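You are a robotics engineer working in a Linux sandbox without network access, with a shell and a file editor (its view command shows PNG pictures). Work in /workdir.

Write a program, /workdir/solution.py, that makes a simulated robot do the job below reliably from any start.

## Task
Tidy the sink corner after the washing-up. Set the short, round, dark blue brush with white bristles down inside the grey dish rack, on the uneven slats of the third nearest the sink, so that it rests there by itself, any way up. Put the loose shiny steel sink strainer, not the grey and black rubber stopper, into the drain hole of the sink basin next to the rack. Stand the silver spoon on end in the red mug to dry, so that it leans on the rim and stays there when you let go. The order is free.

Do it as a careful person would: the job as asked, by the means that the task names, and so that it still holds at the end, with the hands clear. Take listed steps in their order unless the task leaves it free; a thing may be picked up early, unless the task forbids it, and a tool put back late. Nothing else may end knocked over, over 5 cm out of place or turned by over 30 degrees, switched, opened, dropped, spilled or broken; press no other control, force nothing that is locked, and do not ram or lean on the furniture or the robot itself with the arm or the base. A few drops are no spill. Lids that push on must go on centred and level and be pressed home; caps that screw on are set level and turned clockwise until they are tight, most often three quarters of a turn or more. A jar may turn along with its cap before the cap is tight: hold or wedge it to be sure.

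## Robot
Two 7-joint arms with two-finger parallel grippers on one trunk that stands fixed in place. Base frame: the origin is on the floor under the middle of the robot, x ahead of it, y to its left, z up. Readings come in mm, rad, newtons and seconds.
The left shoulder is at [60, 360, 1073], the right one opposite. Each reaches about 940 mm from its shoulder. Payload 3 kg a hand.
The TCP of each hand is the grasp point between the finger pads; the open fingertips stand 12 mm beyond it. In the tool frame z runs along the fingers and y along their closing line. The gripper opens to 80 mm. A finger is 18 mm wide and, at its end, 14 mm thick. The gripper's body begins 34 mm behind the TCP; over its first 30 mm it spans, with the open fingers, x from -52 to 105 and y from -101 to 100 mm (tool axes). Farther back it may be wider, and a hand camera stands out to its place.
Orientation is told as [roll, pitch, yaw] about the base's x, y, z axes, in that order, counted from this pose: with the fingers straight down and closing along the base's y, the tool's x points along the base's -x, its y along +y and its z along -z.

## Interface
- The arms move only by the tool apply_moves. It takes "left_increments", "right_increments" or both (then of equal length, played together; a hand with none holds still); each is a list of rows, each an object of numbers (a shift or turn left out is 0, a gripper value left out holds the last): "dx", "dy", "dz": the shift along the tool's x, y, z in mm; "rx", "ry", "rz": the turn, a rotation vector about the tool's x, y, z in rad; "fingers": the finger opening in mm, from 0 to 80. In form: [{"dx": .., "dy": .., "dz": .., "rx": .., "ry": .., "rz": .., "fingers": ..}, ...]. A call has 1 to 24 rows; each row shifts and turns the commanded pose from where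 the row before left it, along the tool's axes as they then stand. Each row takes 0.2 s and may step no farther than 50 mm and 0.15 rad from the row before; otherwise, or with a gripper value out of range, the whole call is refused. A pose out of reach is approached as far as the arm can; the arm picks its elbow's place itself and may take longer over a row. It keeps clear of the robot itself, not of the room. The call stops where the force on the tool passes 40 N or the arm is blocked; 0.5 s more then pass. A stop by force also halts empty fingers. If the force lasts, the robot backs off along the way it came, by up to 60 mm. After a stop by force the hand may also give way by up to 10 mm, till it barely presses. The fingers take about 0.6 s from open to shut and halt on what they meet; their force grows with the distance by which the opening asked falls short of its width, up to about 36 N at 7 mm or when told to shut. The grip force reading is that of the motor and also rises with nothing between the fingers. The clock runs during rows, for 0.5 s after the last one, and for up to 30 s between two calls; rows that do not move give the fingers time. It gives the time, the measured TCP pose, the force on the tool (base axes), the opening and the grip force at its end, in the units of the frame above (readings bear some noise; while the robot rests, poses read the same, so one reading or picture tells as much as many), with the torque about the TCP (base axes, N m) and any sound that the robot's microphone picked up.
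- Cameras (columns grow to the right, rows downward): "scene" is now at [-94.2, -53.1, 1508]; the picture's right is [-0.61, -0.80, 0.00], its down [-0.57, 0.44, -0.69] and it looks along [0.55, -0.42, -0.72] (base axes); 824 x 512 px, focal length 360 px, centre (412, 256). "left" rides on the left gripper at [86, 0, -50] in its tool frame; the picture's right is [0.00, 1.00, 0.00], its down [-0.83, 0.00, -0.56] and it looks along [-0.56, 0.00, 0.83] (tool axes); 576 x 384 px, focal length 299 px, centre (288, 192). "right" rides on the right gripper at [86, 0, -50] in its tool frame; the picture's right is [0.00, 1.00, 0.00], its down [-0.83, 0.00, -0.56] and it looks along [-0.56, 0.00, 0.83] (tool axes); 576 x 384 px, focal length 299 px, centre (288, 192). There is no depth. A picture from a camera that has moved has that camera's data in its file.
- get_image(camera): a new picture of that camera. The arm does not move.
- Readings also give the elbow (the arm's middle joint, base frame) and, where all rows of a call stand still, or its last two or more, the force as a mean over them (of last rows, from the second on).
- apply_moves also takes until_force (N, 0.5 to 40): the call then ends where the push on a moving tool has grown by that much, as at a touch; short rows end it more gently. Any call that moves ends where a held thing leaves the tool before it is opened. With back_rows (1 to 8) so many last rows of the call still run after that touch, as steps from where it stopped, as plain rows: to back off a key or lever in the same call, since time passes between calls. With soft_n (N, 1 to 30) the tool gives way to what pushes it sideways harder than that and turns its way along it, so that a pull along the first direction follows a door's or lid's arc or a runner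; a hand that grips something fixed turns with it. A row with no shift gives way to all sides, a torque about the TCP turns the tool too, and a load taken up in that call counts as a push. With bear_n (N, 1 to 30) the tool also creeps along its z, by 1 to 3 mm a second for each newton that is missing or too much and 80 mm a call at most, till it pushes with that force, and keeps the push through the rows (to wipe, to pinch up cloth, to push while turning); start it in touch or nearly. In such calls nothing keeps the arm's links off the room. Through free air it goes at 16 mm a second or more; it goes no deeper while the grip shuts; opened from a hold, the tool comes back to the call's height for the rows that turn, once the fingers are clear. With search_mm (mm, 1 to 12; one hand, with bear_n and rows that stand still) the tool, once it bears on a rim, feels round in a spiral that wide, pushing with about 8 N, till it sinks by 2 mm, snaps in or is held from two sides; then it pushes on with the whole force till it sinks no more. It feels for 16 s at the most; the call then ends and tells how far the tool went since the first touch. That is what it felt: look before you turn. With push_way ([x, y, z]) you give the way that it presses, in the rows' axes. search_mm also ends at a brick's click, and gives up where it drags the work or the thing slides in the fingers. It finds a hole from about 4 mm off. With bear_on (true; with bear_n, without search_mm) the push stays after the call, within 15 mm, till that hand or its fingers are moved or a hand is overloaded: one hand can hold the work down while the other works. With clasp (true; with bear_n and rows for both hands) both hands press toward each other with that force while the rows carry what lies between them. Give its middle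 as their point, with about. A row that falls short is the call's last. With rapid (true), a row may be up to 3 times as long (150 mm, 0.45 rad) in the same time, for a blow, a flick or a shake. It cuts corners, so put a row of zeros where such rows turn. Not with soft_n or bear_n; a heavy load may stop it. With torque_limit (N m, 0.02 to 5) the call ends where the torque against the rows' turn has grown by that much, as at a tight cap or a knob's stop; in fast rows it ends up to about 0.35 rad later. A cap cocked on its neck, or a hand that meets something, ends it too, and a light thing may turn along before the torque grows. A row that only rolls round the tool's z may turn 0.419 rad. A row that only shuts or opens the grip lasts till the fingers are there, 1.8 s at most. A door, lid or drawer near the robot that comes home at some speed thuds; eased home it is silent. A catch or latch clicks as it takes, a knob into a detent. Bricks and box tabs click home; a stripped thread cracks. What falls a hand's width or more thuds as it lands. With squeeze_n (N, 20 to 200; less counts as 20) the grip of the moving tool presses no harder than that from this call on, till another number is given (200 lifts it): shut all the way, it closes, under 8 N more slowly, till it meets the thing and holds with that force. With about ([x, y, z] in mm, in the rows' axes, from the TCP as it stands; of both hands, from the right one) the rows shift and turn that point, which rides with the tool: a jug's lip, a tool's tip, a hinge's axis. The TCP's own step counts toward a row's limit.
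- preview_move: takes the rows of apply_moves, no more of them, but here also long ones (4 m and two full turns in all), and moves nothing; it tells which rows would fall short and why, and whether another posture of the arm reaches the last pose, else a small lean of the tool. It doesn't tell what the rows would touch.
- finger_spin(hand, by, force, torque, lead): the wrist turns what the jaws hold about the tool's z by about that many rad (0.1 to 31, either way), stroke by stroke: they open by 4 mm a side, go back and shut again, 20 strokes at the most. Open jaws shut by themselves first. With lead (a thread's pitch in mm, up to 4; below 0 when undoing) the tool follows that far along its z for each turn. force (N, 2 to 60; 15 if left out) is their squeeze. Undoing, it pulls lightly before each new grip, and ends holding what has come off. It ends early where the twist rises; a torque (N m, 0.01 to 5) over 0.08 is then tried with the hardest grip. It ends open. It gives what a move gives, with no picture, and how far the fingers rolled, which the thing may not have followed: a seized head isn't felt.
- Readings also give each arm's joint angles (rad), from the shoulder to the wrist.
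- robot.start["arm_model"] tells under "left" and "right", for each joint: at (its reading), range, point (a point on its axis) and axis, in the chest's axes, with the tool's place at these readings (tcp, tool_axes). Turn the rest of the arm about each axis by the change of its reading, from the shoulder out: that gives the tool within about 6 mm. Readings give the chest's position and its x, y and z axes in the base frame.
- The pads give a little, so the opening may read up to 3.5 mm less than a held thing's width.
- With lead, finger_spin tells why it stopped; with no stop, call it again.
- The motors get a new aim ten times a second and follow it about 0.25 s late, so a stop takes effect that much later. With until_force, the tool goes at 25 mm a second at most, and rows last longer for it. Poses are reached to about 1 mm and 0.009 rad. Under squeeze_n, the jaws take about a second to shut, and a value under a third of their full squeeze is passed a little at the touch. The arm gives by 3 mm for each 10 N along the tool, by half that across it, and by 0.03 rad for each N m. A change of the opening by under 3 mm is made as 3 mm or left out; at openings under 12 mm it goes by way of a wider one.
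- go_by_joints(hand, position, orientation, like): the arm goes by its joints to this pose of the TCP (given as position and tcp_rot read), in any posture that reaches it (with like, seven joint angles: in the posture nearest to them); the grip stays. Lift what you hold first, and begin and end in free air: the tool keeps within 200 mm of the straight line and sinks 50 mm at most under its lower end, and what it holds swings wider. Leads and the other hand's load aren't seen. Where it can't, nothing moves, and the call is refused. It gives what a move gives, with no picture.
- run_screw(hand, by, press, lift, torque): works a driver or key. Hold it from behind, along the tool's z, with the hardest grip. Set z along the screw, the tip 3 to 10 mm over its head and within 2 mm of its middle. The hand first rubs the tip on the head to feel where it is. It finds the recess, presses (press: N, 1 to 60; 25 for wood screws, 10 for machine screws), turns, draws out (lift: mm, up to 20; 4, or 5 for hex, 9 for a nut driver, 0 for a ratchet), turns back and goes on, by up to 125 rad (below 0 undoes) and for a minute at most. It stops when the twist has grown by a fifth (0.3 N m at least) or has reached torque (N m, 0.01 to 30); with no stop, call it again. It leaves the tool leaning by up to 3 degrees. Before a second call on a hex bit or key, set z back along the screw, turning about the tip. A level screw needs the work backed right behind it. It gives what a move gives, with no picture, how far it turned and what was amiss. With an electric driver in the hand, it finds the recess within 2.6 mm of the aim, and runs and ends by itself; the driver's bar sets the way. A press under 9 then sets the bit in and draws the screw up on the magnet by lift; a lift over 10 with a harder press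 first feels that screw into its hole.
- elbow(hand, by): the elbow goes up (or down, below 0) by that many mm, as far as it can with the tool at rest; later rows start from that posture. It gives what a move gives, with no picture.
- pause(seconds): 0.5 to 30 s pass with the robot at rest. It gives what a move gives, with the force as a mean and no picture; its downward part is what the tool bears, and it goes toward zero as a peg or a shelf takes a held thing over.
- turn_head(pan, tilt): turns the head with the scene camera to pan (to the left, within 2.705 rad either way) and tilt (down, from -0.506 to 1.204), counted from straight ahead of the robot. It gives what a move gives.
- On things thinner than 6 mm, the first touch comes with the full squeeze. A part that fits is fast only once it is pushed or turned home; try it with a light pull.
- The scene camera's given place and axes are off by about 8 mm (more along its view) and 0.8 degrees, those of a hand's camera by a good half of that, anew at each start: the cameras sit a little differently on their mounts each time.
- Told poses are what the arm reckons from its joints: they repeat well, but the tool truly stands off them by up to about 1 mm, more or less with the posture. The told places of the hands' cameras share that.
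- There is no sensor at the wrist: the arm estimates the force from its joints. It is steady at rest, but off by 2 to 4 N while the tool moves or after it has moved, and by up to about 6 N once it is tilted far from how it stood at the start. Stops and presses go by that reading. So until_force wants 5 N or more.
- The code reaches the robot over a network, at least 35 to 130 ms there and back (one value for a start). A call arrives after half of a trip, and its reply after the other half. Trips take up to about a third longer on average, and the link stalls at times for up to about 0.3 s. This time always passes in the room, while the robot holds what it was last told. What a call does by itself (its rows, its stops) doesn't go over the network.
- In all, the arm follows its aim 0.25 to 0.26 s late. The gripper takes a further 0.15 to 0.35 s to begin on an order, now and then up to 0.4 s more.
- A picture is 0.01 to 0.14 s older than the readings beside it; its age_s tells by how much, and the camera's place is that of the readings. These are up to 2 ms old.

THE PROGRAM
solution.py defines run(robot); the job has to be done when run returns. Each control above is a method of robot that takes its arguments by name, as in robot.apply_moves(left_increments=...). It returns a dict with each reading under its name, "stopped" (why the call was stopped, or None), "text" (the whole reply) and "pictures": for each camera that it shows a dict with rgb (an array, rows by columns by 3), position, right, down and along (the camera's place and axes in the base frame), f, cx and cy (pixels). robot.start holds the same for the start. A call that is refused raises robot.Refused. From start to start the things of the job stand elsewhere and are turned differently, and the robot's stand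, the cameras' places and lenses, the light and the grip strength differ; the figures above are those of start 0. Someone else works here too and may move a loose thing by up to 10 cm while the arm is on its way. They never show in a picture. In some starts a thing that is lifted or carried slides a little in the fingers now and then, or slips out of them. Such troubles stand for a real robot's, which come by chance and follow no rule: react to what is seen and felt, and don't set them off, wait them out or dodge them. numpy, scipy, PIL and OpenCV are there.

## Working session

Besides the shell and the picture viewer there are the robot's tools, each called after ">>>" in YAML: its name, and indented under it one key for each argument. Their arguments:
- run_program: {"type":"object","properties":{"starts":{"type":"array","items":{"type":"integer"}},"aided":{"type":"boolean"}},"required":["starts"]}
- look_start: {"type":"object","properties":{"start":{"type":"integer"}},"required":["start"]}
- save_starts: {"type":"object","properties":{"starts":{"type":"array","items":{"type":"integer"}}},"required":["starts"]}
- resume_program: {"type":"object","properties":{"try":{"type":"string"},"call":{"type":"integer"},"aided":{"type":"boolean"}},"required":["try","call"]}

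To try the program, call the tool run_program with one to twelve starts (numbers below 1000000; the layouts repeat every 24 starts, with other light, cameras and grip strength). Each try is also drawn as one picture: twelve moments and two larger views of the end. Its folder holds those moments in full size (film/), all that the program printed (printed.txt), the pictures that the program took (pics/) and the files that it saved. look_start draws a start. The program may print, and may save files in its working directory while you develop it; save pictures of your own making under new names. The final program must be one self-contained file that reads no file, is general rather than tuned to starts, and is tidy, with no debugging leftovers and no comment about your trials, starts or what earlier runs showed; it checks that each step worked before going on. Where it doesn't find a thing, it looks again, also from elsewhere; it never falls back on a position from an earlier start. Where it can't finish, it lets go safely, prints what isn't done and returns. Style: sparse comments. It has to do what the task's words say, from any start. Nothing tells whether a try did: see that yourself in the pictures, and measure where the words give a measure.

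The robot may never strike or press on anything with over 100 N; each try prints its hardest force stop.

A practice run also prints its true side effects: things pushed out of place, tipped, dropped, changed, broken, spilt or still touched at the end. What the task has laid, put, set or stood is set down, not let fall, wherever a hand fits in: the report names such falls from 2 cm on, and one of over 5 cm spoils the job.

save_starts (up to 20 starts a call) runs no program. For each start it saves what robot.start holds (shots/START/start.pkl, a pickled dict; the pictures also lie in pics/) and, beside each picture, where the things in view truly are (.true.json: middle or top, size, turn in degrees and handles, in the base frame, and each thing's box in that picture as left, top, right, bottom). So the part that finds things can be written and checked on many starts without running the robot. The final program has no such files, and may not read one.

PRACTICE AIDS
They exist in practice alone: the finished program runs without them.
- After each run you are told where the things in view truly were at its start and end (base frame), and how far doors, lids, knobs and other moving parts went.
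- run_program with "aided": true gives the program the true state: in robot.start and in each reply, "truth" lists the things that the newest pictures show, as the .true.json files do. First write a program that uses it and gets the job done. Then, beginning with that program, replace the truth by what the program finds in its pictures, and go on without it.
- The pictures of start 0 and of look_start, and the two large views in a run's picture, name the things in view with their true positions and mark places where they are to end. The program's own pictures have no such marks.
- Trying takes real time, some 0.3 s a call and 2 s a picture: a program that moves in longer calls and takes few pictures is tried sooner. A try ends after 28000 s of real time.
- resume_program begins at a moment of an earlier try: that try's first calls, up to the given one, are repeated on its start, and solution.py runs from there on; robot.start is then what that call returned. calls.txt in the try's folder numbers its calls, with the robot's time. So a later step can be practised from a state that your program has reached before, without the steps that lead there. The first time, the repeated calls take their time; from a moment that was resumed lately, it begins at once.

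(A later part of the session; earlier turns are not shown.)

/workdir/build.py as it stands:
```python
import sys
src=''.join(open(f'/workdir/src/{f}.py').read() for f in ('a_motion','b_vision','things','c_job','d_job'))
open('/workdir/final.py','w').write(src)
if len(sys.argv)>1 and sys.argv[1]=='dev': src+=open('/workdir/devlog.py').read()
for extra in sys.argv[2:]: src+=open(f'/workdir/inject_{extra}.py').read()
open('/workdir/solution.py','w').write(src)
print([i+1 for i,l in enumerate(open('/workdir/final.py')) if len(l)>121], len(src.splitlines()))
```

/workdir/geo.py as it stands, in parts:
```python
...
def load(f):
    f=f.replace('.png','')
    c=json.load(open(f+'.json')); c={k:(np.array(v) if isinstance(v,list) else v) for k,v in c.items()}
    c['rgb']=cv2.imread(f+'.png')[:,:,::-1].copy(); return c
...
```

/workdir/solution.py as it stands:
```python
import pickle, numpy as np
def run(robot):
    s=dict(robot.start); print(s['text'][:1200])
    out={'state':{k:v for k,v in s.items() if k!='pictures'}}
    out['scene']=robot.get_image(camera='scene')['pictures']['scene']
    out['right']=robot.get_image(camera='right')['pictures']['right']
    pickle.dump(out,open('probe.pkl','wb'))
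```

```bash
cd /workdir && cat src/b_vision.py src/things.py
```

```text
# ---------------------------------------------------------------- pictures

Pose = namedtuple("Pose", "at rot")
Fit = namedtuple("Fit", "at rot score")


def blur(image, sigma):
    return cv2.GaussianBlur(image, (0, 0), sigma)


def sample(image, uv):
    uv = (uv - 0.5).astype(np.float32)
    return cv2.remap(image, uv, None, cv2.INTER_LINEAR, borderValue=0)


class Picture:
    """A picture with its camera, and the edges and tints that models are matched to."""

    def __init__(self, data, mount=np.zeros(6), fingers=()):
        self.data, self.fingers = data, fingers
        self.told = Rotation.from_matrix(np.array([data["right"], data["down"], data["along"]]).T).as_matrix()
        self.centre = np.array([data["cx"], data["cy"]], np.float32)
        self.f = float(data["f"])
        self.fields = {}
        self.mount(mount)

    def mount(self, offset):
        """Correct the camera's place by a shift (mm) and a turn (mrad) in its own axes."""
        self.eye = self.data["position"] + self.told @ offset[:3]
        self.axes = self.told @ Rotation.from_rotvec(offset[3:6] / 1000).as_matrix()

    def project(self, points):
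        local = (points - self.eye) @ self.axes
        return self.centre + self.f * local[..., :2] / np.maximum(local[..., 2:], 1)

    def shows(self, points, border=8):
        return (np.abs(self.project(points) - self.centre) < self.centre - border).all(-1)

    def on_level(self, uv, z):
        rays = np.c_[(uv - self.centre) / self.f, np.ones(len(uv))] @ self.axes.T
        return self.eye + rays * (z - self.eye[2]) / rays[:, 2:]

    def free(self):
        """1 where the robot's own fingers are not in the way."""
        mask = np.ones(np.shape(self.data["rgb"])[:2], np.float32)
        for corners in self.fingers:
            cv2.fillConvexPoly(mask, cv2.convexHull(np.int32(self.project(corners))), 0)
        return mask[..., None]

    def logs(self):
        rgb = np.asarray(self.data["rgb"], np.float32)
        return np.log(blur(rgb, 0.7) + 0.12 * rgb.mean())

    def edges(self):
        """Each pixel's edge as the cosine and sine of twice its direction, times its clearness."""
        gx, gy = (cv2.Scharr(self.logs, -1, *order) / 32 for order in ((1, 0), (0, 1)))
        double = np.dstack([(gx * gx - gy * gy).mean(2), (2 * gx * gy).mean(2)])
        power = np.linalg.norm(double, axis=2)
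        size = np.sqrt(power)
        clear = size / (cv2.dilate(size, np.ones((3, 3))) + max(1.5 * np.median(size), 0.012))
        return double * (clear ** 2 / (power + 1e-9))[..., None] * self.free

    def tints(self):
        """How blue, how red, how light and how unlike its surroundings each pixel is."""
        r, g, b = np.moveaxis(self.logs, 2, 0)
        light = self.logs.mean(2)
        blue = b - np.maximum(r, g)
        red = r - np.maximum(g, b)
        usual = cv2.medianBlur(np.uint8(self.logs * 42), 71) / np.float32(42)
        odd = cv2.dilate(np.abs(self.logs - usual).max(2), np.ones((3, 3)))
        return np.dstack([np.clip((blue - np.median(blue) - 0.2) / 0.2, 0, 1),
                          np.clip((red - 0.45) / 0.35, 0, 1),
                          np.tanh((light - cv2.blur(light, (81, 81))) / 0.5),
                          np.clip((odd - 0.08) / 0.2, 0, 1)]) * self.free

    def field(self, reach):
        """Edges and tints, spread so that they are felt from about reach pixels away."""
        level = int(np.clip(np.round(2 * np.log2(reach / 0.6)), 0, 9))
        if level not in self.fields:
            sigma = 0.6 * 2 ** (level / 2)
            edges = blur(self.edges, sigma) - 0.9 * blur(self.edges, 2 * sigma + 3)
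            edges *= np.float32(np.hypot(1.2, sigma) * 1.7)
            size = np.linalg.norm(edges, axis=2, keepdims=True) + 1e-6
            self.fields[level] = edges * np.tanh(size) / size, blur(self.tints, sigma / 2)
        return self.fields[level]


def finger_corners(p, rot, width):
    """Corners of the convex pieces that cover the two fingers."""
    tip, bend, root = (10, 0.5, 16.5, 12.5), (11, 0.5, 21, -13), (15, 12, 42, -42)
    pieces = [np.array([(sx * x, width / 2 + y - 1, z) for x, *ys, z in piece for sx in (1, -1) for y in ys])
              for piece in ((tip, bend), (bend, root))]
    return [p + (piece * [1, side, 1]) @ rot.T for piece in pieces for side in (1, -1)]


def mount_offset(pictures, middle):
    """A hand camera's offset on its mount, from the speckles of the counter seen from several sides."""
    scale, half, patch, slack = 0.8, 190, 20, 26
    steps = np.arange(-half, half, scale)
    grid = np.dstack([*np.meshgrid(middle[0] + steps, middle[1] + steps, indexing="ij"),
                      np.full((len(steps),) * 2, COUNTER_Z)])
    maps = []
    for picture in pictures:
        grey = sample(picture.logs.mean(2), picture.project(grid))
        maps.append((np.clip(blur(grey, 1) - blur(grey, 5), -0.08, 0.08), picture.shows(grid, 30)))
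    pairs = []
    spots = list(itertools.product(range(patch + slack, len(steps) - patch - slack, 22), repeat=2))
    for a, b in itertools.combinations(range(len(pictures)), 2):
        found = []
        for i, j in spots:
            if not (maps[a][1][i, j] and maps[b][1][i, j]):
                continue
            window, piece = (maps[k][0][i - n:i + n + 1, j - n:j + n + 1] for k, n in ((b, patch + slack), (a, patch)))
            match = cv2.matchTemplate(window, piece, cv2.TM_CCOEFF_NORMED)
            u, v = np.unravel_index(match.argmax(), match.shape)
            rivals = match.copy()
            rivals[max(u - 4, 0):u + 5, max(v - 4, 0):v + 5] = 0
            if match[u, v] > max(0.5, rivals.max() / 0.7) and 0 < min(u, v) and max(u, v) < 2 * slack:
                fine = [(lo - hi) / (2 * (lo - 2 * mid + hi))
                        for lo, mid, hi in (match[u - 1:u + 2, v], match[u, v - 1:v + 2])]
                shift = np.array([u - slack + fine[0], v - slack + fine[1], 0]) * scale
                found.append((pictures[a].project(grid[i, j]), pictures[b].project(grid[i, j] + shift)))
        if len(found) > 3:
            pairs.append((pictures[a], pictures[b], np.array(found)))
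    if len(pairs) < 3:
        return None

    play = np.array([[4.5, 4.5, 8, 8, 8, 8]] + [[0.5, 0.5, 0.5, 1.5, 1.5, 1.5]] * len(pictures))

    def misses(x, soft):
        offsets = x.reshape(-1, 6) * play
        for picture, own in zip(pictures, offsets[1:]):
            picture.mount(offsets[0] + own)
        apart = np.concatenate([b.project(a.on_level(uv[:, 0], COUNTER_Z)) - uv[:, 1] for a, b, uv in pairs]).ravel()
        return np.r_[x, np.sign(apart) * np.sqrt(np.log1p((apart / soft) ** 2))]

    rough = least_squares(misses, np.zeros(play.size), args=(3,))
    fine = least_squares(misses, rough.x, args=(0.4,))
    doubt = np.sqrt(np.diag(np.linalg.inv(fine.jac.T @ fine.jac)))[:3] * play[0, :3]
    return fine.x[:6] * play[0] if doubt.max() < 2 and np.median(np.abs(fine.fun)) < 0.5 else None


# ---------------------------------------------------------------- shapes

BLUE, RED, LIGHT, ODD = np.eye(4)
Look = namedtuple("Look", "points tangents weights spots tints")


def trace(points, step, weight=1.0):
    """Points along a line of corners, with their directions and weights."""
    points = np.array(points, float)
    run = np.r_[0, np.cumsum(np.linalg.norm(np.diff(points, axis=0), axis=1))]
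    n = max(round(run[-1] / step), 1)
    at = (np.arange(n) + 0.5) * run[-1] / n
    ahead, middle, behind = (np.stack([np.interp(at + d, run, c) for c in points.T], 1) for d in (1, 0, -1))
    return middle, unit(ahead - behind), np.full(n, weight)


def ring(radius, z):
    return heading(np.linspace(0, 360, 73)) * radius + UP * z


def frame(x0, x1, y0, y1, z, rounding):
    corners = [(x1 - rounding, y1 - rounding), (x0 + rounding, y1 - rounding),
               (x0 + rounding, y0 + rounding), (x1 - rounding, y0 + rounding)]
    line = np.vstack([[x, y, z] + rounding * heading(90 * k + np.linspace(0, 90, 7))
                      for k, (x, y) in enumerate(corners)])
    return np.vstack([line, line[0]])


class Outline:
    """A shape whose edges are the same from every side."""

    def __init__(self, traces, spots=(), tints=()):
        points, tangents, weights = map(np.concatenate, zip(*traces))
        self.look = Look(points, tangents, weights / weights.sum(),
                         np.reshape(spots, (-1, 3)), np.reshape(tints, (-1, 4)) / max(len(spots), 1))

    def seen(self, eye, at, rot, alike):
        yield np.arange(len(at)), rot, self.look


class Turned:
    """A shape turned about z; its profile lists radius, height, crease and the tint up to the next point."""

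    def __init__(self, profile, step, colour):
        self.rh = np.array([p[:2] for p in profile], float)
        self.creases = [p[2] for p in profile]
        self.tints = [p[3] if len(p) > 3 else None for p in profile]
        self.step, self.colour = step, colour
        self.solid = np.zeros((800, 320), np.uint8)
        cv2.fillPoly(self.solid, [np.int32(self.rh * 4 + [0, 400])], 1)

    def visible(self, points, normals, eye):
        path = (points + 0.6 * normals)[:, None] + unit(eye - points)[:, None] * np.geomspace(1, 130, 70)[:, None]
        cells = np.stack([np.hypot(path[..., 0], path[..., 1]), path[..., 2]], -1) * 4 + [0, 400]
        return ~sample(self.solid, cells).any(1)

    @functools.cache
    def look(self, polar, distance):
        """The creases, outlines and tinted spots that show from an eye in the x-z plane."""
        eye = heading(0, polar) * distance
        runs = np.diff(self.rh, axis=0)
        outward = unit(runs[:, ::-1] * [1, -1])
        edges, spots = [], []
        for k, (r, h) in enumerate(self.rh[1:-1], 1):
            points, tangents, _ = trace(ring(r, h), self.step)
            before, after = (unit(flat(points)) * nr + UP * nh for nr, nh in outward[k - 1:k + 1])
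            outline = dot(before, eye - points) * dot(after, eye - points) < 0
            edges.append((points, tangents, np.maximum(self.creases[k], outline), unit(before + after)))
        for k, (nr, nh) in enumerate(outward):
            (r0, h0), (r1, h1) = self.rh[k:k + 2]
            graze = (nr * r0 + nh * (h0 - eye[2])) / (nr * eye[0] + 1e-9)
            for side in (1, -1) if abs(graze) < 1 and nr > 0 else ():
                out = np.array([graze, side * np.sqrt(1 - graze ** 2), 0])
                length = np.linalg.norm(runs[k])
                points, tangents, weights = trace([out * r0 + UP * h0, out * r1 + UP * h1], self.step)
                edges.append((points, tangents, weights * length / len(points) / self.step,
                              np.tile(out * nr + UP * nh, (len(points), 1))))
            if self.tints[k] is not None:
                for r, h in trace(self.rh[k:k + 2], 2 * self.step)[0]:
                    points = trace(ring(r, h), 2 * self.step)[0]
                    normals = unit(flat(points)) * nr + UP * nh
                    facing = dot(normals, unit(eye - points))
                    shown = (facing > 0.15) & self.visible(points, normals, eye)
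                    tints = np.outer(facing[shown], self.tints[k]) * min(np.linalg.norm(runs[k]), 9)
                    spots.append((points[shown], tints))
        points, tangents, weights, normals = map(np.concatenate, zip(*edges))
        weights = weights * np.linalg.norm(np.cross(tangents, unit(eye - points)), axis=1)
        shown = self.visible(points, normals, eye) & (weights > 0)
        places, tints = map(np.concatenate, zip(*spots))
        return Look(points[shown], tangents[shown], weights[shown] / weights[shown].sum(),
                    places, tints * self.colour / (np.abs(tints).sum() + 20))

    def seen(self, eye, at, rot, alike):
        axis, toward = rot[:, :, 2], eye - at
        near = across(toward + 1e-3, axis)
        facing = np.stack([near, np.cross(axis, near), axis], -1)
        coarse = 3 if alike else 10
        keys = np.round(angle(toward, axis) / coarse) * coarse * 100
        keys += np.round(4 * np.log(np.maximum(np.linalg.norm(toward, axis=1), 70)))
        for key in keys[:1] if alike else np.unique(keys):
            group = np.arange(len(at)) if alike else np.flatnonzero(keys == key)
            yield group, facing[group], self.look(key // 100, np.exp(key % 100 / 4))


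def match(shape, pictures, at, rot, reach, thin=1, alike=False):
    """How well each pose of a shape agrees with the pictures, to within reach mm."""
    score, in_view = np.zeros((2, len(at)))
    for picture in pictures:
        shown = np.flatnonzero(picture.shows(at, -100))
        if not len(shown):
            continue
        depth = np.median((at[shown] - picture.eye) @ picture.axes[:, 2])
        edges, tints = picture.field(reach * picture.f / max(depth, 50))
        for part in np.array_split(shown, len(shown) // 20000 + 1):
            for group, facing, look in shape.seen(picture.eye, at[part], rot[part], alike):
                group = part[group]
                turned = (picture.axes.T @ facing).astype(np.float32).swapaxes(0, 1)
                origin = ((at[group] - picture.eye) @ picture.axes).astype(np.float32).T[:, :, None]

                def pixels(points):
                    x, y, z = turned @ points.T.astype(np.float32) + origin
                    z = np.maximum(z, 1)
                    return x / z, y / z, np.stack([x / z, y / z], -1) * picture.f + picture.centre

                x, y, uv = pixels(look.points[::thin])
                tx, ty, tz = turned @ look.tangents[::thin].T.astype(np.float32)
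                du, dv = tx - x * tz, ty - y * tz
                edge = sample(edges, uv)
                agree = (edge[..., 0] * (dv * dv - du * du) - edge[..., 1] * 2 * du * dv) / (du * du + dv * dv + 1e-6)
                total = agree @ look.weights[::thin]
                if len(look.spots):
                    tint = sample(tints, pixels(look.spots[::thin])[2])
                    total += np.einsum("nmk,mk->n", tint, look.tints[::thin])
                score[group] += total * thin
                in_view[group] += sample(picture.free, uv) @ look.weights[::thin] * thin
    return score / np.maximum(in_view, 0.35 if len(pictures) == 1 else 1.4)


def displaced(pose, x, pivot):
    """Poses shifted and turned about a pivot, all in a pose's own axes, in mm and degrees."""
    turned = pose.rot @ Rotation.from_rotvec(x[:, 3:], degrees=True).as_matrix()
    return pose.at + x[:, :3] @ pose.rot.T + (pose.rot - turned) @ pivot, turned


def refine(shape, pictures, pose, play, reaches, pivot=(0, 0, 0)):
    """Climb from a pose to the best fit within about that play."""
    mean, root = np.zeros(6), np.eye(6)
    for reach in np.repeat(reaches, 4):
        x = mean + rng.normal(size=(110, 6)) @ root.T
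        x[0] = mean
        score = match(shape, pictures, *displaced(pose, x * play, pivot), reach, alike=True) - 0.002 * dot(x, x)
        best = x[np.argsort(-score)[:12]]
        root = np.linalg.cholesky(0.4 * root @ root.T + 0.05 * (best - mean).T @ (best - mean))
        mean = best.mean(0)
    at, rot = displaced(pose, mean[None] * play, pivot)
    return Fit(at[0], rot[0], match(shape, pictures, at, rot, reaches[-1], alike=True)[0])


def shortlist(shape, pictures, at, rot, count, reach=4):
    """The best of many poses, no two alike."""
    keep = np.argsort(-match(shape, pictures, at, rot, reach * 1.3, thin=5))[:max(len(at) // 25, 1500)]
    at, rot = at[keep], rot[keep]
    score = match(shape, pictures, at, rot, reach)
    found = []
    while len(found) < count and np.isfinite(score.max()):
        i = score.argmax()
        found.append(Pose(at[i], rot[i]))
        apart = np.linalg.norm(at - at[i], axis=1) / reach
        score[apart < 10] *= 0.85
        score[(apart < 3) & (np.abs(rot - rot[i]).max((1, 2)) < 0.5)] = -np.inf
    return found


def search(shape, pictures, at, rot, play, reach=3.5, finest=0.5, count=5):
    """The best fits that many poses lead to, the best one first."""
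    reaches = np.geomspace(reach, finest, 4)
    fits = [refine(shape, pictures, pose, play, reaches) for pose in shortlist(shape, pictures, at, rot, count, reach)]
    return sorted(fits, key=lambda fit: -fit.score)


def spread_out(middle, half, step):
    xs, ys = (np.arange(-h, h + 1, step) for h in np.broadcast_to(half, 2))
    return middle + np.array([(x, y, 0) for x in xs for y in ys], float)


def each_with_each(places, rots):
    return np.repeat(places, len(rots), 0), np.tile(rots, (len(places), 1, 1))


# ---------------------------------------------------------------- the kitchen and its things

KITCHEN_SHAPE = Outline(
    [trace([(343, -600, 105), (343, 885, 105), (343, 885, 0), (-294, 875, 0), (-294, -600, 0)], 20, 0.7),
     trace([(343, 700, 0), (343, 885, 0)], 20),
     trace(frame(-242, 290, -620, 250, 2, 30)[7:21], 20), trace(frame(-200, 190, -180, 195, 0, 60), 20),
     trace(ring(60, -152), 12), trace(ring(43, -155), 12)],
    [(343, y, 75) for y in range(-180, 860, 60)] + [(243, -189, z) for z in range(60, 300, 20)],
    [-0.3 * LIGHT] * 30)
DRAIN_SHAPE = Outline(
    [trace(ring(r, z), 5) for r, z in ((63.5, 14.5), (57.5, 14.5), (43, 10.5), (24, -16.5), (4, -17.5))])
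DRAIN_PROFILE = (24, 43, 43.1, 46, 58, 64), (728, 742, 755.5, 759, 759.5, BASIN_Z)
RACK_GAPS = -154.4 + 28.15 * np.arange(12)
RACK_SHAPE = Outline(
    [trace(frame(-152, 162, -177, 177, 0, 20), 8), trace(frame(-161, 171, -187, 199, 48, 24), 8, 1.5)]
    + [trace([(-148, y + side, 0), (158, y + side, 0)], 26, 0.15) for y in RACK_GAPS for side in (-4, 4)],
    [(x, y + side, 0) for x in range(-140, 160, 48) for y in RACK_GAPS for side in (0, 14)],
    [-0.1 * LIGHT, 0.1 * LIGHT] * 84)
BRUSH_SHAPE = Turned(
    [(0, -55, 0, BLUE), (10, -53.5, 0, BLUE), (16.5, -50, 0, BLUE), (19, -44.5, 0), (19, -41.5, 0.5, BLUE),
     (27, -41, 0, BLUE), (29.3, -38, 0, BLUE), (29.3, -32, 0.7, -LIGHT), (24, -17, 0, -LIGHT),
     (22.5, -10, 0, -LIGHT), (23, -4, 0.7, LIGHT), (27, -2.5, 0, LIGHT), (29.5, 3, 0, LIGHT),
     (29.5, 10, 0, LIGHT), (27, 15, 0.7), (22, 16.5, 0), (0, 17, 0)], 3.5, 0.6)
STRAINER_SHAPE = Turned(
    [(0, -28.5, 0), (3, -28.5, 0), (3, -7, 0, -LIGHT), (14, -6.3, 0, -LIGHT), (21, -3.5, 0, -LIGHT),
     (24, -1, 0.8), (23, 0.5, 0), (33, 3.5, 0), (36.8, 6.5, 0), (37.6, 10, 0), (38, 19.5, 0), (39.2, 20.7, 1),
     (37, 21.2, 0.6), (36.4, 8.8, 0.8), (24, 2, 0), (2.5, 1, 0), (2.5, 19.3, 0), (6.5, 20.5, 0),
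     (7.9, 23.5, 2.5), (6, 26.5, 0), (0, 28, 0)], 3.5, 0.1)
STOPPER_SHAPE = Turned(
    [(0, -19, 0), (38, -19, 0), (38, -9, 0), (42, -7.5, 0.5), (42, -3, 1, LIGHT), (33, 6, 1, -LIGHT),
     (29, 12, 0, -LIGHT), (22, 15, 0.5), (20, 17.5, 0.3, -LIGHT), (13, 16, 1), (13, 7, 0), (0, 7, 0)], 4, 0.5)
MUG_SHAPE = Turned(
    [(0, -47, 0), (33, -47, 0.5, RED), (37.5, -41, 0, RED), (39, -20, 0, RED), (39.3, 46, 0), (39, 47.5, 1),
     (36, 47.5, 0.6, -RED), (33.5, -40, 0.4), (0, -40, 0)], 5, 0.7)
HANDLE_SHAPE = Outline(
    [trace([(42, y, 33), (60, y, 36), (73, y, 22)], 5) for y in (-7, 7)],
    [(48, 0, 31), (60, 0, 31), (70, 0, 20), (70, 0, 5), (62, 0, -10), (48, 0, -22)], [RED] * 6)
SPOON_SIDE = np.array(
    [(-95, 0, -6.5), (-92, 5.8, -7), (-80, 6.6, -7.5), (-70, 6.3, -7.3), (-50, 5.6, -4.5), (-25, 4.2, 0.2),
     (0, 2.9, 4.9), (15, 2.4, 7.6), (26, 3, 7.2), (33, 4.1, 6), (38, 10.6, 5.2), (46, 16.4, 4.2),
     (56, 19.4, 4), (65, 19.5, 4), (76, 17.5, 4.3), (86, 12.5, 5.2), (92, 6.8, 5.6), (94, 0, 5.5)])


def on_spoon(x, y=0):
    return np.stack(np.broadcast_arrays(x, y, np.interp(x, *SPOON_SIDE.T[::2])), -1)


def spoon_shape(bowl, on, beside, calm):
    """The spoon's outline, with grids of spots on it that stand out and beside it that do not."""
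    on, beside = ([on_spoon(x, y) for xs, ys in grids for x in xs for y in ys] for grids in (on, beside))
    traces = [trace(part * [1, side, 1], 4, weight)
              for side in (1, -1) for part, weight in ((SPOON_SIDE[:9], 1), (SPOON_SIDE[8:], bowl))]
    return Outline(traces, on + beside, [0.55 * ODD] * len(on) + [-calm * ODD] * len(beside))


SPOON_SHAPE = spoon_shape(
    2.5, [(range(-84, 24, 9), [0]), ((48, 58, 68, 78), (-9, 0, 9))],
    [((40, 55, 70, 85), (-30, 30)), ((-80, -50, -20, 10), (-15, 15)), ((-108, 106), (-6, 6))], 0.75)
DEEP_SPOON_SHAPE = spoon_shape(
    0.7, [(range(-84, -10, 7), [0])], [(range(-84, -10, 14), (-15, 15)), ((-114, -108), [0])], 0.2)
HELD_SPOON_SHAPE = spoon_shape(3.5, [], [], 0)

KNOB = np.array([0.0, 0.0, 23.5])
PIN = np.array([0.0, 0.0, -21.0])
SEATED_Z = 735.0
LEANING_Z = 755.0


@dataclass(eq=False)
class Thing:
    """A loose thing, in its own axes."""
    name: str
    shape: object
    sure: float             # the score from which a fit counts
    play: tuple             # how far a fit may stray from a resting pose, in mm and degrees
    rests: list             # the height of its middle, its roll, its pitch and a step in yaw, for each way to rest
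    drums: list             # its bulk as an obstacle
    balls: list = ()        # its bulk as a load
    opening: float = 0
    widths: tuple = ()      # the grip reads between these two while it holds the thing
    squeeze: float = 40
    held_shape: object = None
    loose: tuple = ()       # how far it tends to slide and pivot between the fingers
    tip: tuple = ()         # the point that has to hit its mark
    slack: float = 0        # by how much that point may be off

    def solids(self, pose):
        return [(pose.at + pose.rot @ middle, pose.rot @ axis, *size) for middle, axis, *size in self.drums]

    def bulk(self, pose):
        balls = np.array(self.balls, float)
        return np.c_[pose.at + balls[:, :3] @ pose.rot.T, balls[:, 3]]

    def resting(self, places):
        poses = [each_with_each(places + UP * height,
                                turn(UP, np.arange(0, 360, step)) @ turn([0, 1, 0], pitch) @ turn([1, 0, 0], roll))
                 for height, roll, pitch, step in self.rests]
        return map(np.concatenate, zip(*poses))


BRUSH = Thing("brush", BRUSH_SHAPE, 0.55, (5, 5, 5, 10, 10, 0),
              [(29, 0, 90, 20), (55, 0, 0, 360), (48, 0, 180, 360)],
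              [((0, 0, -5), UP, 31, 50)], [(0, 0, z, 32) for z in (-28, 0, 22)], 74, (20, 68))
STRAINER = Thing("strainer", STRAINER_SHAPE, 0.28, (5, 5, 5, 10, 10, 0),
                 [(23, 0, 45, 24), (9, 0, 17, 40), (27, 0, 162, 40), (29, 0, 180, 360)],
                 [((0, 0, 8), UP, 40, 15), ((0, 0, 0), UP, 8, 28)], [(0, 0, 8, 41), (0, 0, -22, 8)],
                 24, (1, 19), 40, STRAINER_SHAPE, loose=(4, 1, 4, 1.5, 16, 0), tip=(0, 0, -28), slack=5)
SPOON = Thing("spoon", SPOON_SHAPE, 0.4, (5, 5, 0.7, 8, 1.5, 4),
              [(9, 0, 0, 6), (9, 15, 0, 6), (9, -15, 0, 6), (9, 180, 2, 6)],
              [((0, 0, 0), (1, 0, 0), 10, 95), ((64, 0, 0), UP, 30, 8)],
              [(x, 0, 0, r) for x, r in ((-88, 10), (-60, 8), (0, 10), (30, 12), (55, 21), (75, 21))],
              24, (0.8, 16), 20, HELD_SPOON_SHAPE, loose=(1.5, 0.8, 1.5, 8, 10, 1), tip=(94.5, 0, 3), slack=9)
MUG = Thing("mug", MUG_SHAPE, 0.36, (5, 5, 1, 0, 0, 0), [(47.5, 0, 0, 360)],
            [((0, 0, 0), UP, 40, 48), ((56, 0, 5), (0, 1, 0), 30, 8)])
STOPPER = Thing("stopper", STOPPER_SHAPE, 0.42, (5, 5, 3, 3, 3, 0), [(16, 0, 0, 360)],
                [((0, 0, 0), UP, 45, 19)])


def in_drain(drain):
    """The strainer's poses from seated to leaning in the drain."""
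    places = np.vstack([spread_out(drain + UP * z, 9, 3) for z in np.arange(SEATED_Z, LEANING_Z + 9, 4)])
    axes = [heading(np.arange(0, 360, 450 / tilt), tilt) for tilt in np.arange(0.1, 45, 7)]
    return each_with_each(places, aim(UP, np.vstack(axes)))


def lodged(drain):
    """The poses in which the strainer can come to rest when it falls into the drain's recess."""
    out, tilt, yaw = np.meshgrid(np.arange(0, 70, 3), np.arange(30, 181, 7.5), np.arange(0, 360, 12), indexing="ij")
    rots = aim(UP, heading(yaw, tilt))
    skin = np.vstack([ring(r, h)[::2] for r, h in STRAINER_SHAPE.rh] + [PIN])
    points = np.moveaxis(np.float32(rots) @ np.float32(skin.T), 3, 0)
    height = (np.interp(np.hypot(points[0] + out[..., None], points[1]), *DRAIN_PROFILE) - points[2]).max(-1)
    steady = height < np.maximum(minimum_filter(height, 3, mode=("nearest", "nearest", "wrap")) + 0.5, BASIN_Z)
    spins = turn(UP, np.arange(0, 360, 8))[:, None]
    at = apply(spins, np.stack([out, 0 * out, height], -1)[steady])
    return drain + at.reshape(-1, 3), (spins @ rots[steady]).reshape(-1, 3, 3)


def standing(up, toward, spin):
    """The spoon's axes with its handle along up and its hollow turned by spin from toward."""
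    face = apply(turn(up, spin), across(toward, up))
    return np.stack([-up, np.cross(up, face), face], -1)


def in_mug(mug):
    """The spoon's poses when it leans on the mug's rim."""
    yaw, spin, lean, out = np.array(list(itertools.product(
        range(0, 360, 6), range(0, 360, 90), (14, 19, 24, 29, 34, 38), (30, 34, 38, 42)))).T
    up = heading(yaw, lean)
    rim = mug.at + 47.5 * UP + heading(yaw) * out[:, None]
    return rim + up * (93 - 88 / up[:, 2:]), standing(up, -heading(yaw), spin)
```

```bash
cd /workdir && python build.py && cp -r src src_034 && cat devlog.py && cat t48.py t49.py && cat rep.py && python - <<'E'
import pickle,numpy as np
d=pickle.load(open('shots/0/start.pkl','rb'))
for s in ('left','right'): print(np.round(d['arm_model'][s]['range'],3).tolist())
E
ls runs | tail -30
```

```text
[] 1673

# ---- development logging
import pickle,time,traceback
np.set_printoptions(suppress=True,precision=1,linewidth=170)
LOG=[]; HOPS=[]; TR={}; J=[]; OUT=open('dev.txt','w')
def say(*a): print(f"{J[0].body.state['t']:.0f}" if J else '',*a,file=OUT,flush=True)
NAMES={'brush':'palm brush','strainer':'basket strainer','spoon':'spoon','mug':'mug','stopper':'disposer stopper'}
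def true(th):
    name=NAMES[th.name]
    if name not in TR: return None
    t=TR[name]; C=np.array(t['centre'])
    if name=='palm brush':
        a=heading(t['yaw']-90) if 60<t['tilt']<120 else UP*(-1 if t['tilt']<60 else 1)
        bt=TR.get('brush soap button')
        if bt and 40<np.linalg.norm(C-bt['centre'])<55: a=unit(C-bt['centre'])
        return Pose(C,aim(UP,a))
    if name=='basket strainer': return Pose(C,aim(UP,unit(np.array(t['handles'][0])-C)))
    if name=='mug': return Pose(C-18.5*heading(t['yaw']),turn(UP,t['yaw']))
    if name=='spoon':
        x=unit(C-t['handles'][0]); return Pose(C,aim(np.array([1.,0,0]),x))
    return Pose(C,np.eye(3))
def err(th,p):
    T=true(th)
    if T is None: return ''
    k=0 if th in (SPOON,MUG) else 2
    return f"err {p.at-T.at} {angle(p.rot[:,k],T.rot[:,k]):.0f}d"
def wrap(owner,name,after):
    f=getattr(owner,name) if not isinstance(owner,dict) else owner[name]
    def g(*a,**k):
        t=time.process_time()
        try: r=f(*a,**k)
        except Trouble as e:
            if name in('call','confirm','check_grip','route','move'): say('TROUBLE',name,str(e)[:160],'w',J[0].arm and J[0].body.width(J[0].arm))
            raise
        after(r,time.process_time()-t,*a,**k); return r
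    g.__name__=name
    if isinstance(owner,dict): owner[name]=g
    else: setattr(owner,name,g)
def truth(r):
    if 'truth' in r: TR.update({t['name']+('' if 'centre' in t else '_top'):t for t in r['truth']})
def a_call(r,t,s,control,**k):
    truth(r)
    if control=='go_by_joints':
        q=np.array(r[k['hand']+'_joint angles']); HOPS.append((s.state['t'],k['like'],q))
        if np.abs(q-k['like']).max()>0.15 and abs(q[1])>.2 or np.abs(q-k['like'])[[1,3,4,5,6]].max()>.14: say('DEVIATES',np.round(k['like'],2).tolist(),np.round(q-k['like'],2).tolist())
    if 'leant' in r.get('text',''): say('LEANT',[l for l in r['text'].splitlines() if 'leant' in l])
    if r.get('stopped') and 'until_force' not in k: say('stopped',control,r['stopped'][:150])
wrap(Body,'call',a_call)
def a_pic(r,t,s,cam):
    st=[f.name for f in traceback.extract_stack() if f.name not in('g','picture','view','views','run','attempt','<module>','_run')][-4:]
    r.index=len(LOG)
    LOG.append(dict(tag=' '.join(st[:-1]),cam=cam,pic=r.data,mount=s.mounts.get(cam,np.zeros(6)),known=dict(TR),state={k:v for k,v in s.body.state.items() if k.startswith(('left_','right_','t')) and k not in('truth','text')},load=J[0].load and (J[0].load.thing.name,tuple(J[0].load.held)),places={t.name:tuple(p[:2]) for t,p in J[0].places.items()},drain=J[0].room and J[0].room.drain))
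wrap(Eyes,'picture',a_pic)
wrap(Eyes,'calibrate',lambda r,t,s,arm:say('mount',arm.side,len(r),s.mounts[arm.side]))
wrap(Job,'find_kitchen',lambda r,t,s:say('kitchen',s.room.drain))
def a_search(r,t,shape,P,*a,**k):
    for n in ('KITCHEN','DRAIN','RACK'):
        if shape is globals()[n+'_SHAPE']: say(n,[p.index for p in P],r[0].at,round(r[0].score,2),[round(float(f.score),2) for f in r if np.linalg.norm(f.at-r[0].at)>(40 if n[0]=='K' else 8)][:1],f'{t:.1f}s')
wrap(globals(),'search',a_search)
wrap(Job,'seek',lambda r,t,s,th,P,m,h:say('seek',th.name,[p.index for p in P],(r.at-s.room.drain).round(),'tilt',angle(r.rot[:,2],UP).round(),round(r.score,2),err(th,r),f'{t:.1f}s'))
def a_refine(r,t,shape,P,pose,spread,reaches,*a):
    if tuple(reaches)==(1.5,.8): say('  confirm',P[0].index,round(r.score,2),np.linalg.norm(r.at-pose.at).round(1))
wrap(globals(),'refine',a_refine)
for n in ('confirm','check_grip'): wrap(Job,n,lambda *a,**k:0)
wrap(Body,'move',lambda *a,**k:0)
def a_route(r,t,s,arm,goal):
    if r[1].min()<15 or t>3: say('  ROUTE',r[1][[0,-1]],r[1].min().round(),f'{t:.1f}s')
wrap(Body,'route',a_route)
for n in ('brush_grasp','brush_set_down','strainer_grasp','strainer_set_down','spoon_grasp','spoon_set_down','spoon_in_the_open','pin_grasp','strainer_tip_back'):
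    wrap(globals(),n,lambda r,t,b,arm,*a,n=n,**k:say(' ',n,arm.side[0],*((r.x[:4],'gap',round(r.gap,1),'cost',round(r.cost,1)) if r else ['NONE']),k or ''))
def a_load(r,t,s):
    th,h=s.load.thing,s.load.held; p,R=s.body.pose(s.arm); say('  load',len(LOG)-1,'CHANGED' if r else '',h.at,'w',s.body.width(s.arm),err(th,Pose(p+R@h.at,R@h.rot)) if th.loose else '')
wrap(Job,'check_load',a_load)
wrap(Job,'lower',lambda r,t,s,*a:say('  lowered',round(r,1),'w',s.body.width(s.arm)))
wrap(Job,'feel_for_hole',lambda r,t,s,plan:say('  FELT',s.body.pose(s.arm)[0]-plan.poses[0][0]))
wrap(Job,'mug_seen_by_head',lambda r,t,s,P:say('  head',P.index,r.at-s.places[MUG].at,round(r.score,2)))
_init=Job.__init__
def init(s,robot): _init(s,robot); J[:]=[s]; truth(robot.start)
Job.__init__=init
_run=run
def run(robot):
    try: _run(robot)
    finally:
        say('end'); pickle.dump(dict(log=LOG,hops=HOPS,D=J[0].room and J[0].room.drain),open('log.pkl','wb'))
exec(open('t25.py').read().split("if __name__")[0])
LAY=pickle.load(open('layouts.pkl','rb'))
def hand(width):
    f=FINGER_BALLS+[0,width/2,0,0]; return np.vstack([HAND_BALLS,f,f*[1,-1,1,1]])
def handgap(room,p,rot,width):
    own=hand(width); g=room.gap(p[:,None]+own[:,:3]@rot.swapaxes(1,2),[SPOON])-own[:,3]; g[:,len(HAND_BALLS):]+=9; return g.min(1)
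def pinch(room,sp,b,n=1500):
    ahead=sp.rot[:,0]; place,tilt,roll,flip=rng.uniform(*np.array(b+[(-1,1)],float).T,(n,4)).T
    side=apply(turn(ahead,roll),np.cross(UP,ahead)); along=apply(turn(side,-tilt),np.cross(side,ahead)); rot=square(along,side*np.sign(flip)[:,None])
    low=np.abs(rot[:,2])@[9,22,12]; p=flat(sp.at+ahead*place[:,None]-8*along)+UP*(910+low+1)[:,None]
    return (handgap(room,p,rot,24)>4).mean()
def cases(n,slip=False):
    for k,(D,sp,mug) in LAY.items():
        room=Room(D); mug=Pose(*mug); room.things[MUG]=MUG.solids(mug); c=0
        for _ in range(300):
            if slip: s=Pose(flat(mug.at+(sp[0]-mug.at)*rng.uniform(0,1)+np.r_[rng.normal(size=2)*50,0])+UP*919,turn(UP,rng.uniform(0,360)))
            else: s=Pose(sp[0]+heading(rng.uniform(0,360))*rng.uniform(45,100),turn(UP,rng.uniform(-9,9))@sp[1])
            B=SPOON.bulk(s); g=(room.gap(B[:,:3]+20*UP)-B[:,3]); rel=B[:,:3]-D
            if (room.over_top(B[:,:3])<0).any() or (room.gap(flat(B[:,:3])+UP*945)-B[:,3]<(0 if slip else 10)).any() or (not slip and ((rel[:,1]>675)&(rel[:,0]>-210)).any()): continue
            yield k,room,s,mug; c+=1
            if c==n: break
if __name__=='__main__':
  for slip in (False,True):
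    R=[]
    for k,room,s,mug in cases(12,slip):
        R.append((pinch(room,s,[(-42,-18),(0,42),(-15,15)])>0,pinch(room,s,[(-50,25),(-55,55),(-15,15)])>0,pinch(room,s,[(-50,25),(-60,60),(-30,30)])>0))
    print(slip,len(R),np.mean(R,0)*100)
exec(open('t48.py').read().split("if __name__=='__main__':\n  for slip")[0])
L=log('029_start103')
def mk(k,room):
    st=pickle.load(open(f'/workdir/shots/{k}/start.pkl','rb')); j=Job(types.SimpleNamespace(start=st)); j.room=j.body.room=room
    j.body.state.update({k_:v for k_,v in L['log'][90]['state'].items()}); return j
slip=int(sys.argv[1]); n=0
for k,room,s,mug in cases(12,slip):
    if pinch(room,s,[(-42,-18),(8,42),(-10,10)])>0.01: continue
    n+=1
    if slip and n%2: continue
    j=mk(k,room); j.note(SPOON,s); t=time.time()
    g,d=j.best_spoon_grasp(s,mug); del room.things[SPOON]
    print(k,(s.at-room.drain)[:2].round(),round(np.degrees(np.arctan2(*s.rot[1::-1,0]))),'mug',(mug.at-room.drain)[:2].round(),g and (g.arm.side[0],g.x.round().tolist(),round(g.gap),round(g.cost)),d and (d.x.round().tolist(),round(d.cost)),f'{time.time()-t:.0f}s',flush=True)
import sys,glob,re
for f in sorted(glob.glob(f'/workdir/runs/{sys.argv[1]}*/dev.txt')):
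    n=k0=0; print("==",f.split('/')[-2])
    for l in open(f):
        w=l.split()
        keep=any(k in l for k in("TROUBLE","stopped go",'CHANGED','ROUTE','DEVIATES' if sys.argv[1]>'029' else 'xx','LEANT','FELT','NONE'))
        m=re.search(r'err \[(.*?)\] (\d+)d',l)
        if m:
            e=[float(x) for x in m.group(1).split()]
            if 'seek' in l and len(re.search(r'\[(.*?)\]',l).group(1).split())==2 and (max(map(abs,e))>3.2 or int(m.group(2))>6): keep=True
            if 'load' in l and (max(map(abs,e))>4 or int(m.group(2))>6): keep=True
        m=re.search(r'cost ([\d.]+)',l)
        if m and float(m.group(1))>25 and 'spoon' not in l: keep=True
        m=re.search(r'lowered (\S+)',l)
        if m and abs(float(m.group(1)))>5: keep=True
        n+=keep and "seek" in l
        if 'NONE' in l: k0=globals().get('k0',0)+1; keep=k0<5
        if keep and ("seek" not in l or n<5): print(l.rstrip().replace("; the commanded pose is now the measured one","")[:150])
[[-2.862, 2.862], [-1.728, 1.728], [-2.862, 2.862], [0.105, 3.037], [-2.862, 2.862], [-0.576, 3.124], [-3.648, 2.077]]
[[-2.862, 2.862], [-1.728, 1.728], [-2.862, 2.862], [0.105, 3.037], [-2.862, 2.862], [-0.576, 3.124], [-3.648, 2.077]]
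030_start116
030_start119
031_start114
031_start116
031_start119
032_start100
032_start101
032_start102
032_start107
032_start110
032_start111
033_start100
033_start101
033_start102
033_start107
033_start110
033_start119
034_start103
034_start104
034_start109
034_start110
034_start120
034_start121
034_start122
034_start123
034_start124
034_start125
034_start126
034_start127
035_start123
```

```bash
cd /workdir && cat t25.py | head -80; cat inject_spoon.py; tail -120 runs/034_start123/dev.txt | cut -c1-220
```

```text
exec(open('/workdir/v2.py').read())
import types
def mkbody(start,L,i):
    st=pickle.load(open(f'/workdir/shots/{start%24}/start.pkl','rb'))
    rb=types.SimpleNamespace(start=st)
    b=Body(rb); b.state.update(L['log'][i]['state'])
    b.room=Room(L['D'])
    T={t.name:t for t in (BRUSH,STRAINER,SPOON,MUG,STOPPER)}
    pl={T[n]:Pose(*p) for n,p in L['log'][i]['places'].items()}
    for t,p in pl.items(): b.room.things[t]=t.solids(p)
    return b,pl
if __name__=='__main__':
    L=log('019_start56'); b,pl=mkbody(56,L,38)
    sp=pl[SPOON]; print(sp.at-b.room.drain,sp.rot, pl[MUG].at-b.room.drain, pl[MUG].rot[:,0])
    arm=b.arms['right']
    ahead=unit(flat(sp.rot[:,0]))
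    for tilt in (0,10,20,32,42):
        side=np.cross(UP,ahead); along=turn(side,-tilt)@np.cross(side,ahead); rot=square(along,side*-1)
        low=np.abs(rot[2])@[9,22,12]; p=flat(sp.at+ahead*-32-8*along)+UP*(910+low+1)
        own=np.vstack([HAND_BALLS,FINGER_BALLS+[0,12,0,0]])
        c=p+own[:,:3]@rot.T
        g=b.room.gap(c,[SPOON])-own[:,3]
        print(tilt,along,rot[:,0],g.round(0))
Job.brush=lambda s:True; Job.strainer=lambda s:True
FORCE=[(20,-25,27),(15,5,-32),(-55,52,0),(10,-45,-15),(20,0,0)]
_best=Job.best_spoon_grasp
def best(s,spoon,mug):
    while FORCE:
        f=FORCE.pop(0); opts=[]
        for sg in (1,-1):
          for arm,flip in itertools.product(s.body.arms.values(),(1,-1)):
            ch=s.body.choose
            s.body.choose=lambda arm,b,*a,**k:ch(arm,[(v-1,v+1) for v in (f[0],f[1],f[2]*sg)],*a,**k)
            g=spoon_grasp(s.body,arm,spoon,flip,True); del s.body.choose
            if g:
                p,rot=g.poses[0]; d=spoon_in_the_open(s.body,arm,Pose(rot.T@(spoon.at-p),rot.T@spoon.rot),g)
                if d: opts.append((g.cost+d.cost,g,d))
        if opts:
            o=min(opts,key=lambda o:o[0]); say('FORCED',o[1].arm.side,o[1].x,round(o[1].cost),o[2].x,round(o[2].cost)); return o[1:]
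    return _best(s,spoon,mug)
Job.best_spoon_grasp=best
362   spoon_grasp r [ 20.  -44.2  18.5] gap 7.4 cost 17.4 
362   spoon_in_the_open r [-178.5  567.2   55.1] gap 7.5 cost 2.8 
362   spoon_grasp r [ 20.  -33.2  21.1] gap 7.6 cost 9.3 
362   spoon_in_the_open r [-169.8  557.5   46.3] gap 7.8 cost 2.8 
362   spoon_grasp l [ 20.  -44.2  18.5] gap 7.4 cost 16.6 
362   spoon_in_the_open l [-185.4  594.1   62.5] gap 7.5 cost 2.8 
362   spoon_grasp l [ 14.  -30.4  23.8] gap 7.5 cost 10.6 
362   spoon_in_the_open l [-170.3  557.5   44.4] gap 7.5 cost 2.8 
376   confirm 60 0.36 1.9
378   confirm 61 0.32 2.8
387 stopped apply_moves stopped in row 3 (right hand): the held thing left the tool; the commanded pose is now the measured one
387 TROUBLE move stopped in row 3 (right hand): the held thing left the tool; the commanded pose is now the measured one w 0.0
388 TROUBLE check_grip the spoon has slipped out of the fingers w 24.1
399 seek mug [62, 63] [-201.  371.  958.] tilt 0.0 0.03 err [61.  34.4  0.6] 18d 0.2s
399 seek spoon [62, 63] [-128.  593.  919.] tilt 15.0 0.51 err [-1.4 -0.2  0.3] 1d 1.1s
406 seek mug [64, 65] [-263.  336.  958.] tilt 0.0 0.56 err [-0.4 -0.1  1.1] 0d 0.4s
410   head 66 [ 8.3  1.  -0.8] 0.82
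410   spoon_grasp r NONE 
410   spoon_grasp r NONE 
410   spoon_grasp l NONE 
410   spoon_grasp l NONE 
410   spoon_grasp r [ 20.  -30.2   6.7] gap 7.7 cost 13.0 
410   spoon_in_the_open r [-192.7  563.8   57.1] gap 12.7 cost 3.0 
410   spoon_grasp r [ 20.  -25.9   8.8] gap 7.7 cost 5.0 
410   spoon_in_the_open r [-186.4  568.5   62.9] gap 12.7 cost 2.8 
410   spoon_grasp l [ 20.  -33.4   5.1] gap 7.8 cost 12.7 
410   spoon_in_the_open l [-191.7  553.7   33.4] gap 12.7 cost 2.5 
410   spoon_grasp l [ 20.  -22.2  10.7] gap 7.7 cost 5.7 
410   spoon_in_the_open l [-173.9  554.8   49.8] gap 9.2 cost 2.8 
424   confirm 67 0.45 0.7
426   confirm 68 0.45 0.6
430 stopped apply_moves stopped in row 1 (right hand): the force on the tool passed its limit at 40 N (the readings are from after the stop); the commanded pose is now the me
430 TROUBLE move stopped in row 1 (right hand): the force on the tool passed its limit at 40 N (the readings are from after the stop); the commanded pose is now the measured one w 21.5
442 seek mug [69, 70] [-191.  408.  957.] tilt 0.0 0.03 err [71.1 72.1  0.4] 18d 0.3s
442 seek spoon [69, 70] [-120.  589.  919.] tilt 170.0 0.46 err [-0.9  2.3 -0.7] 2d 2.0s
451 seek mug [71, 72] [-263.  336.  958.] tilt 0.0 0.58 err [-0.4  0.2  0.6] 0d 0.6s
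455   head 73 [ 8.5  0.5 -1.2] 0.82
455   spoon_grasp r NONE 
455   spoon_grasp r NONE 
455   spoon_grasp l NONE 
455   spoon_grasp l NONE 
455   spoon_grasp r [-37.  -11.1  32. ] gap 0.1 cost 68.7 
455   spoon_in_the_open r [-184.2  553.4   28.8] gap 0.9 cost 18.6 
455   spoon_grasp r NONE 
455   spoon_grasp l NONE 
455   spoon_grasp l NONE 
478   confirm 74 0.38 0.9
480   confirm 75 0.54 1.9
497 seek mug [76, 77] [-174.  433.  957.] tilt 0.0 0.03 err [88.8 96.4 -0.2] 132d 0.3s
497 seek spoon [76, 77] [-121.  584.  919.] tilt 172.0 0.45 err [-1.6 -2.4 -1.4] 2d 2.1s
505 seek mug [78, 79] [-263.  337.  957.] tilt 0.0 0.57 err [-0.6  0.4  0.4] 0d 0.5s
510   head 80 [ 8.7  0.2 -1. ] 0.81
510   spoon_grasp r NONE 
510   spoon_grasp r NONE 
510   spoon_grasp l NONE 
510   spoon_grasp l NONE 
510   spoon_grasp r NONE 
510   spoon_grasp r [-25.  -23.3  29.5] gap 1.6 cost 83.4 
510   spoon_in_the_open r [-147.2  567.5   54.5] gap 1.9 cost 14.2 
510   spoon_grasp l [-24.8 -24.   29.7] gap 1.3 cost 95.0 
510   spoon_in_the_open l [-147.5  566.5   54.2] gap 1.3 cost 15.8 
510   spoon_grasp l [-32.7  -7.9  32. ] gap 0.7 cost 73.2 
510   spoon_in_the_open l [-148.1  566.4   53.8] gap 1.3 cost 16.3 
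539 mount left 3 [-2.5  2.3 -3.9  1.9  2.7  8.8]
550   confirm 84 0.57 1.5
552   confirm 85 0.51 2.1
563   ROUTE [ 3.9 48.4] 4.0 0.5s
572 seek mug [86, 87] [-145.  420.  957.] tilt 0.0 0.05 err [117.3  84.    0.4] 66d 0.3s
572 seek spoon [86, 87] [-120.  587.  920.] tilt 175.0 0.51 err [-0.4  0.9 -0.5] 1d 2.2s
583 seek mug [88, 89] [-262.  335.  958.] tilt 0.0 0.5 err [ 0.1 -0.7  0.9] 0d 0.6s
589   head 90 [ 7.9  1.5 -1.4] 0.81
589   spoon_grasp r NONE 
589   spoon_grasp r NONE 
589   spoon_grasp l NONE 
589   spoon_grasp l NONE 
589   spoon_grasp r [-26.4 -23.9  29.5] gap 0.1 cost 93.8 
589   spoon_in_the_open r [-148.1  566.8   54.9] gap 1.7 cost 14.9 
589   spoon_grasp r NONE 
589   spoon_grasp l [-33.7  -7.8  32. ] gap 0.0 cost 79.9 
589   spoon_in_the_open l [-159.3  567.6   55.8] gap 1.3 cost 16.3 
589   spoon_grasp l NONE 
606   confirm 91 0.5 2.1
607   confirm 92 0.65 2.6
624 seek mug [93, 94] [-263.  339.  958.] tilt 0.0 0.2 err [-0.   2.3  0.8] 36d 0.2s
624 seek spoon [93, 94] [-118.  587.  918.] tilt 169.0 0.42 err [ 1.6  0.6 -1.6] 4d 1.2s
632 seek mug [93, 94, 95, 96] [-263.  338.  958.] tilt 0.0 0.2 err [-0.1  2.2  0.7] 36d 0.2s
632 seek spoon [93, 94, 95, 96] [-118.  588.  920.] tilt 168.0 0.42 err [ 1.6  1.4 -0. ] 3d 2.1s
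644 seek mug [97, 98] [-263.  336.  958.] tilt 0.0 0.51 err [-0.4 -0.3  0.6] 0d 0.4s
649   head 99 [ 8.5  0.9 -1. ] 0.81
649   spoon_grasp r NONE 
649   spoon_grasp r NONE 
649   spoon_grasp l NONE 
649   spoon_grasp l NONE 
649   spoon_grasp r [-25.2 -10.   32. ] gap 1.0 cost 95.7 
649   spoon_in_the_open r [-150.4  567.    55.2] gap 1.0 cost 17.7 
649   spoon_grasp r NONE 
649   spoon_grasp l NONE 
649   spoon_grasp l [-27.3  -6.9  32. ] gap 0.5 cost 82.7 
649   spoon_in_the_open l [-147.2  566.5   53.1] gap 1.4 cost 15.9 
669   confirm 100 0.55 2.2
671   confirm 101 0.46 4.1
688 seek mug [102, 103] [-184.  220.  962.] tilt 0.0 0.05 err [  78.8 -116.3    5. ] 72d 0.2s
688 seek spoon [102, 103] [-117.  596.  918.] tilt 4.0 0.48 err [ 2.3  9.7 -2.1] 0d 2.0s
698 seek mug [104, 105] [-263.  336.  957.] tilt 0.0 0.55 err [-0.5 -0.6  0.5] 0d 0.6s
702   head 106 [ 8.7  1.2 -1. ] 0.82
702   spoon_grasp r NONE 
702   spoon_grasp r NONE 
702   spoon_grasp l NONE 
702   spoon_grasp l NONE 
702   spoon_grasp r [ 20.  -37.4  22.9] gap 5.3 cost 21.1 
702   spoon_in_the_open r [-169.8  582.9   64.3] gap 5.4 cost 4.9 
702   spoon_grasp r [ 20.  -32.1  24.3] gap 5.9 cost 13.4 
702   spoon_in_the_open r [-162.5  561.2   49.1] gap 5.9 cost 4.1 
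702   spoon_grasp l [ 19.9 -37.4  22.9] gap 5.3 cost 20.5 
702   spoon_in_the_open l [-166.7  563.3   51. ] gap 5.3 cost 4.7 
702   spoon_grasp l [ 20.  -34.9  23.6] gap 5.6 cost 13.6 
702   spoon_in_the_open l [-176.5  554.8   34.2] gap 5.7 cost 4.5 
719   confirm 107 0.48 1.4
721   confirm 108 0.34 2.6
736 end
```

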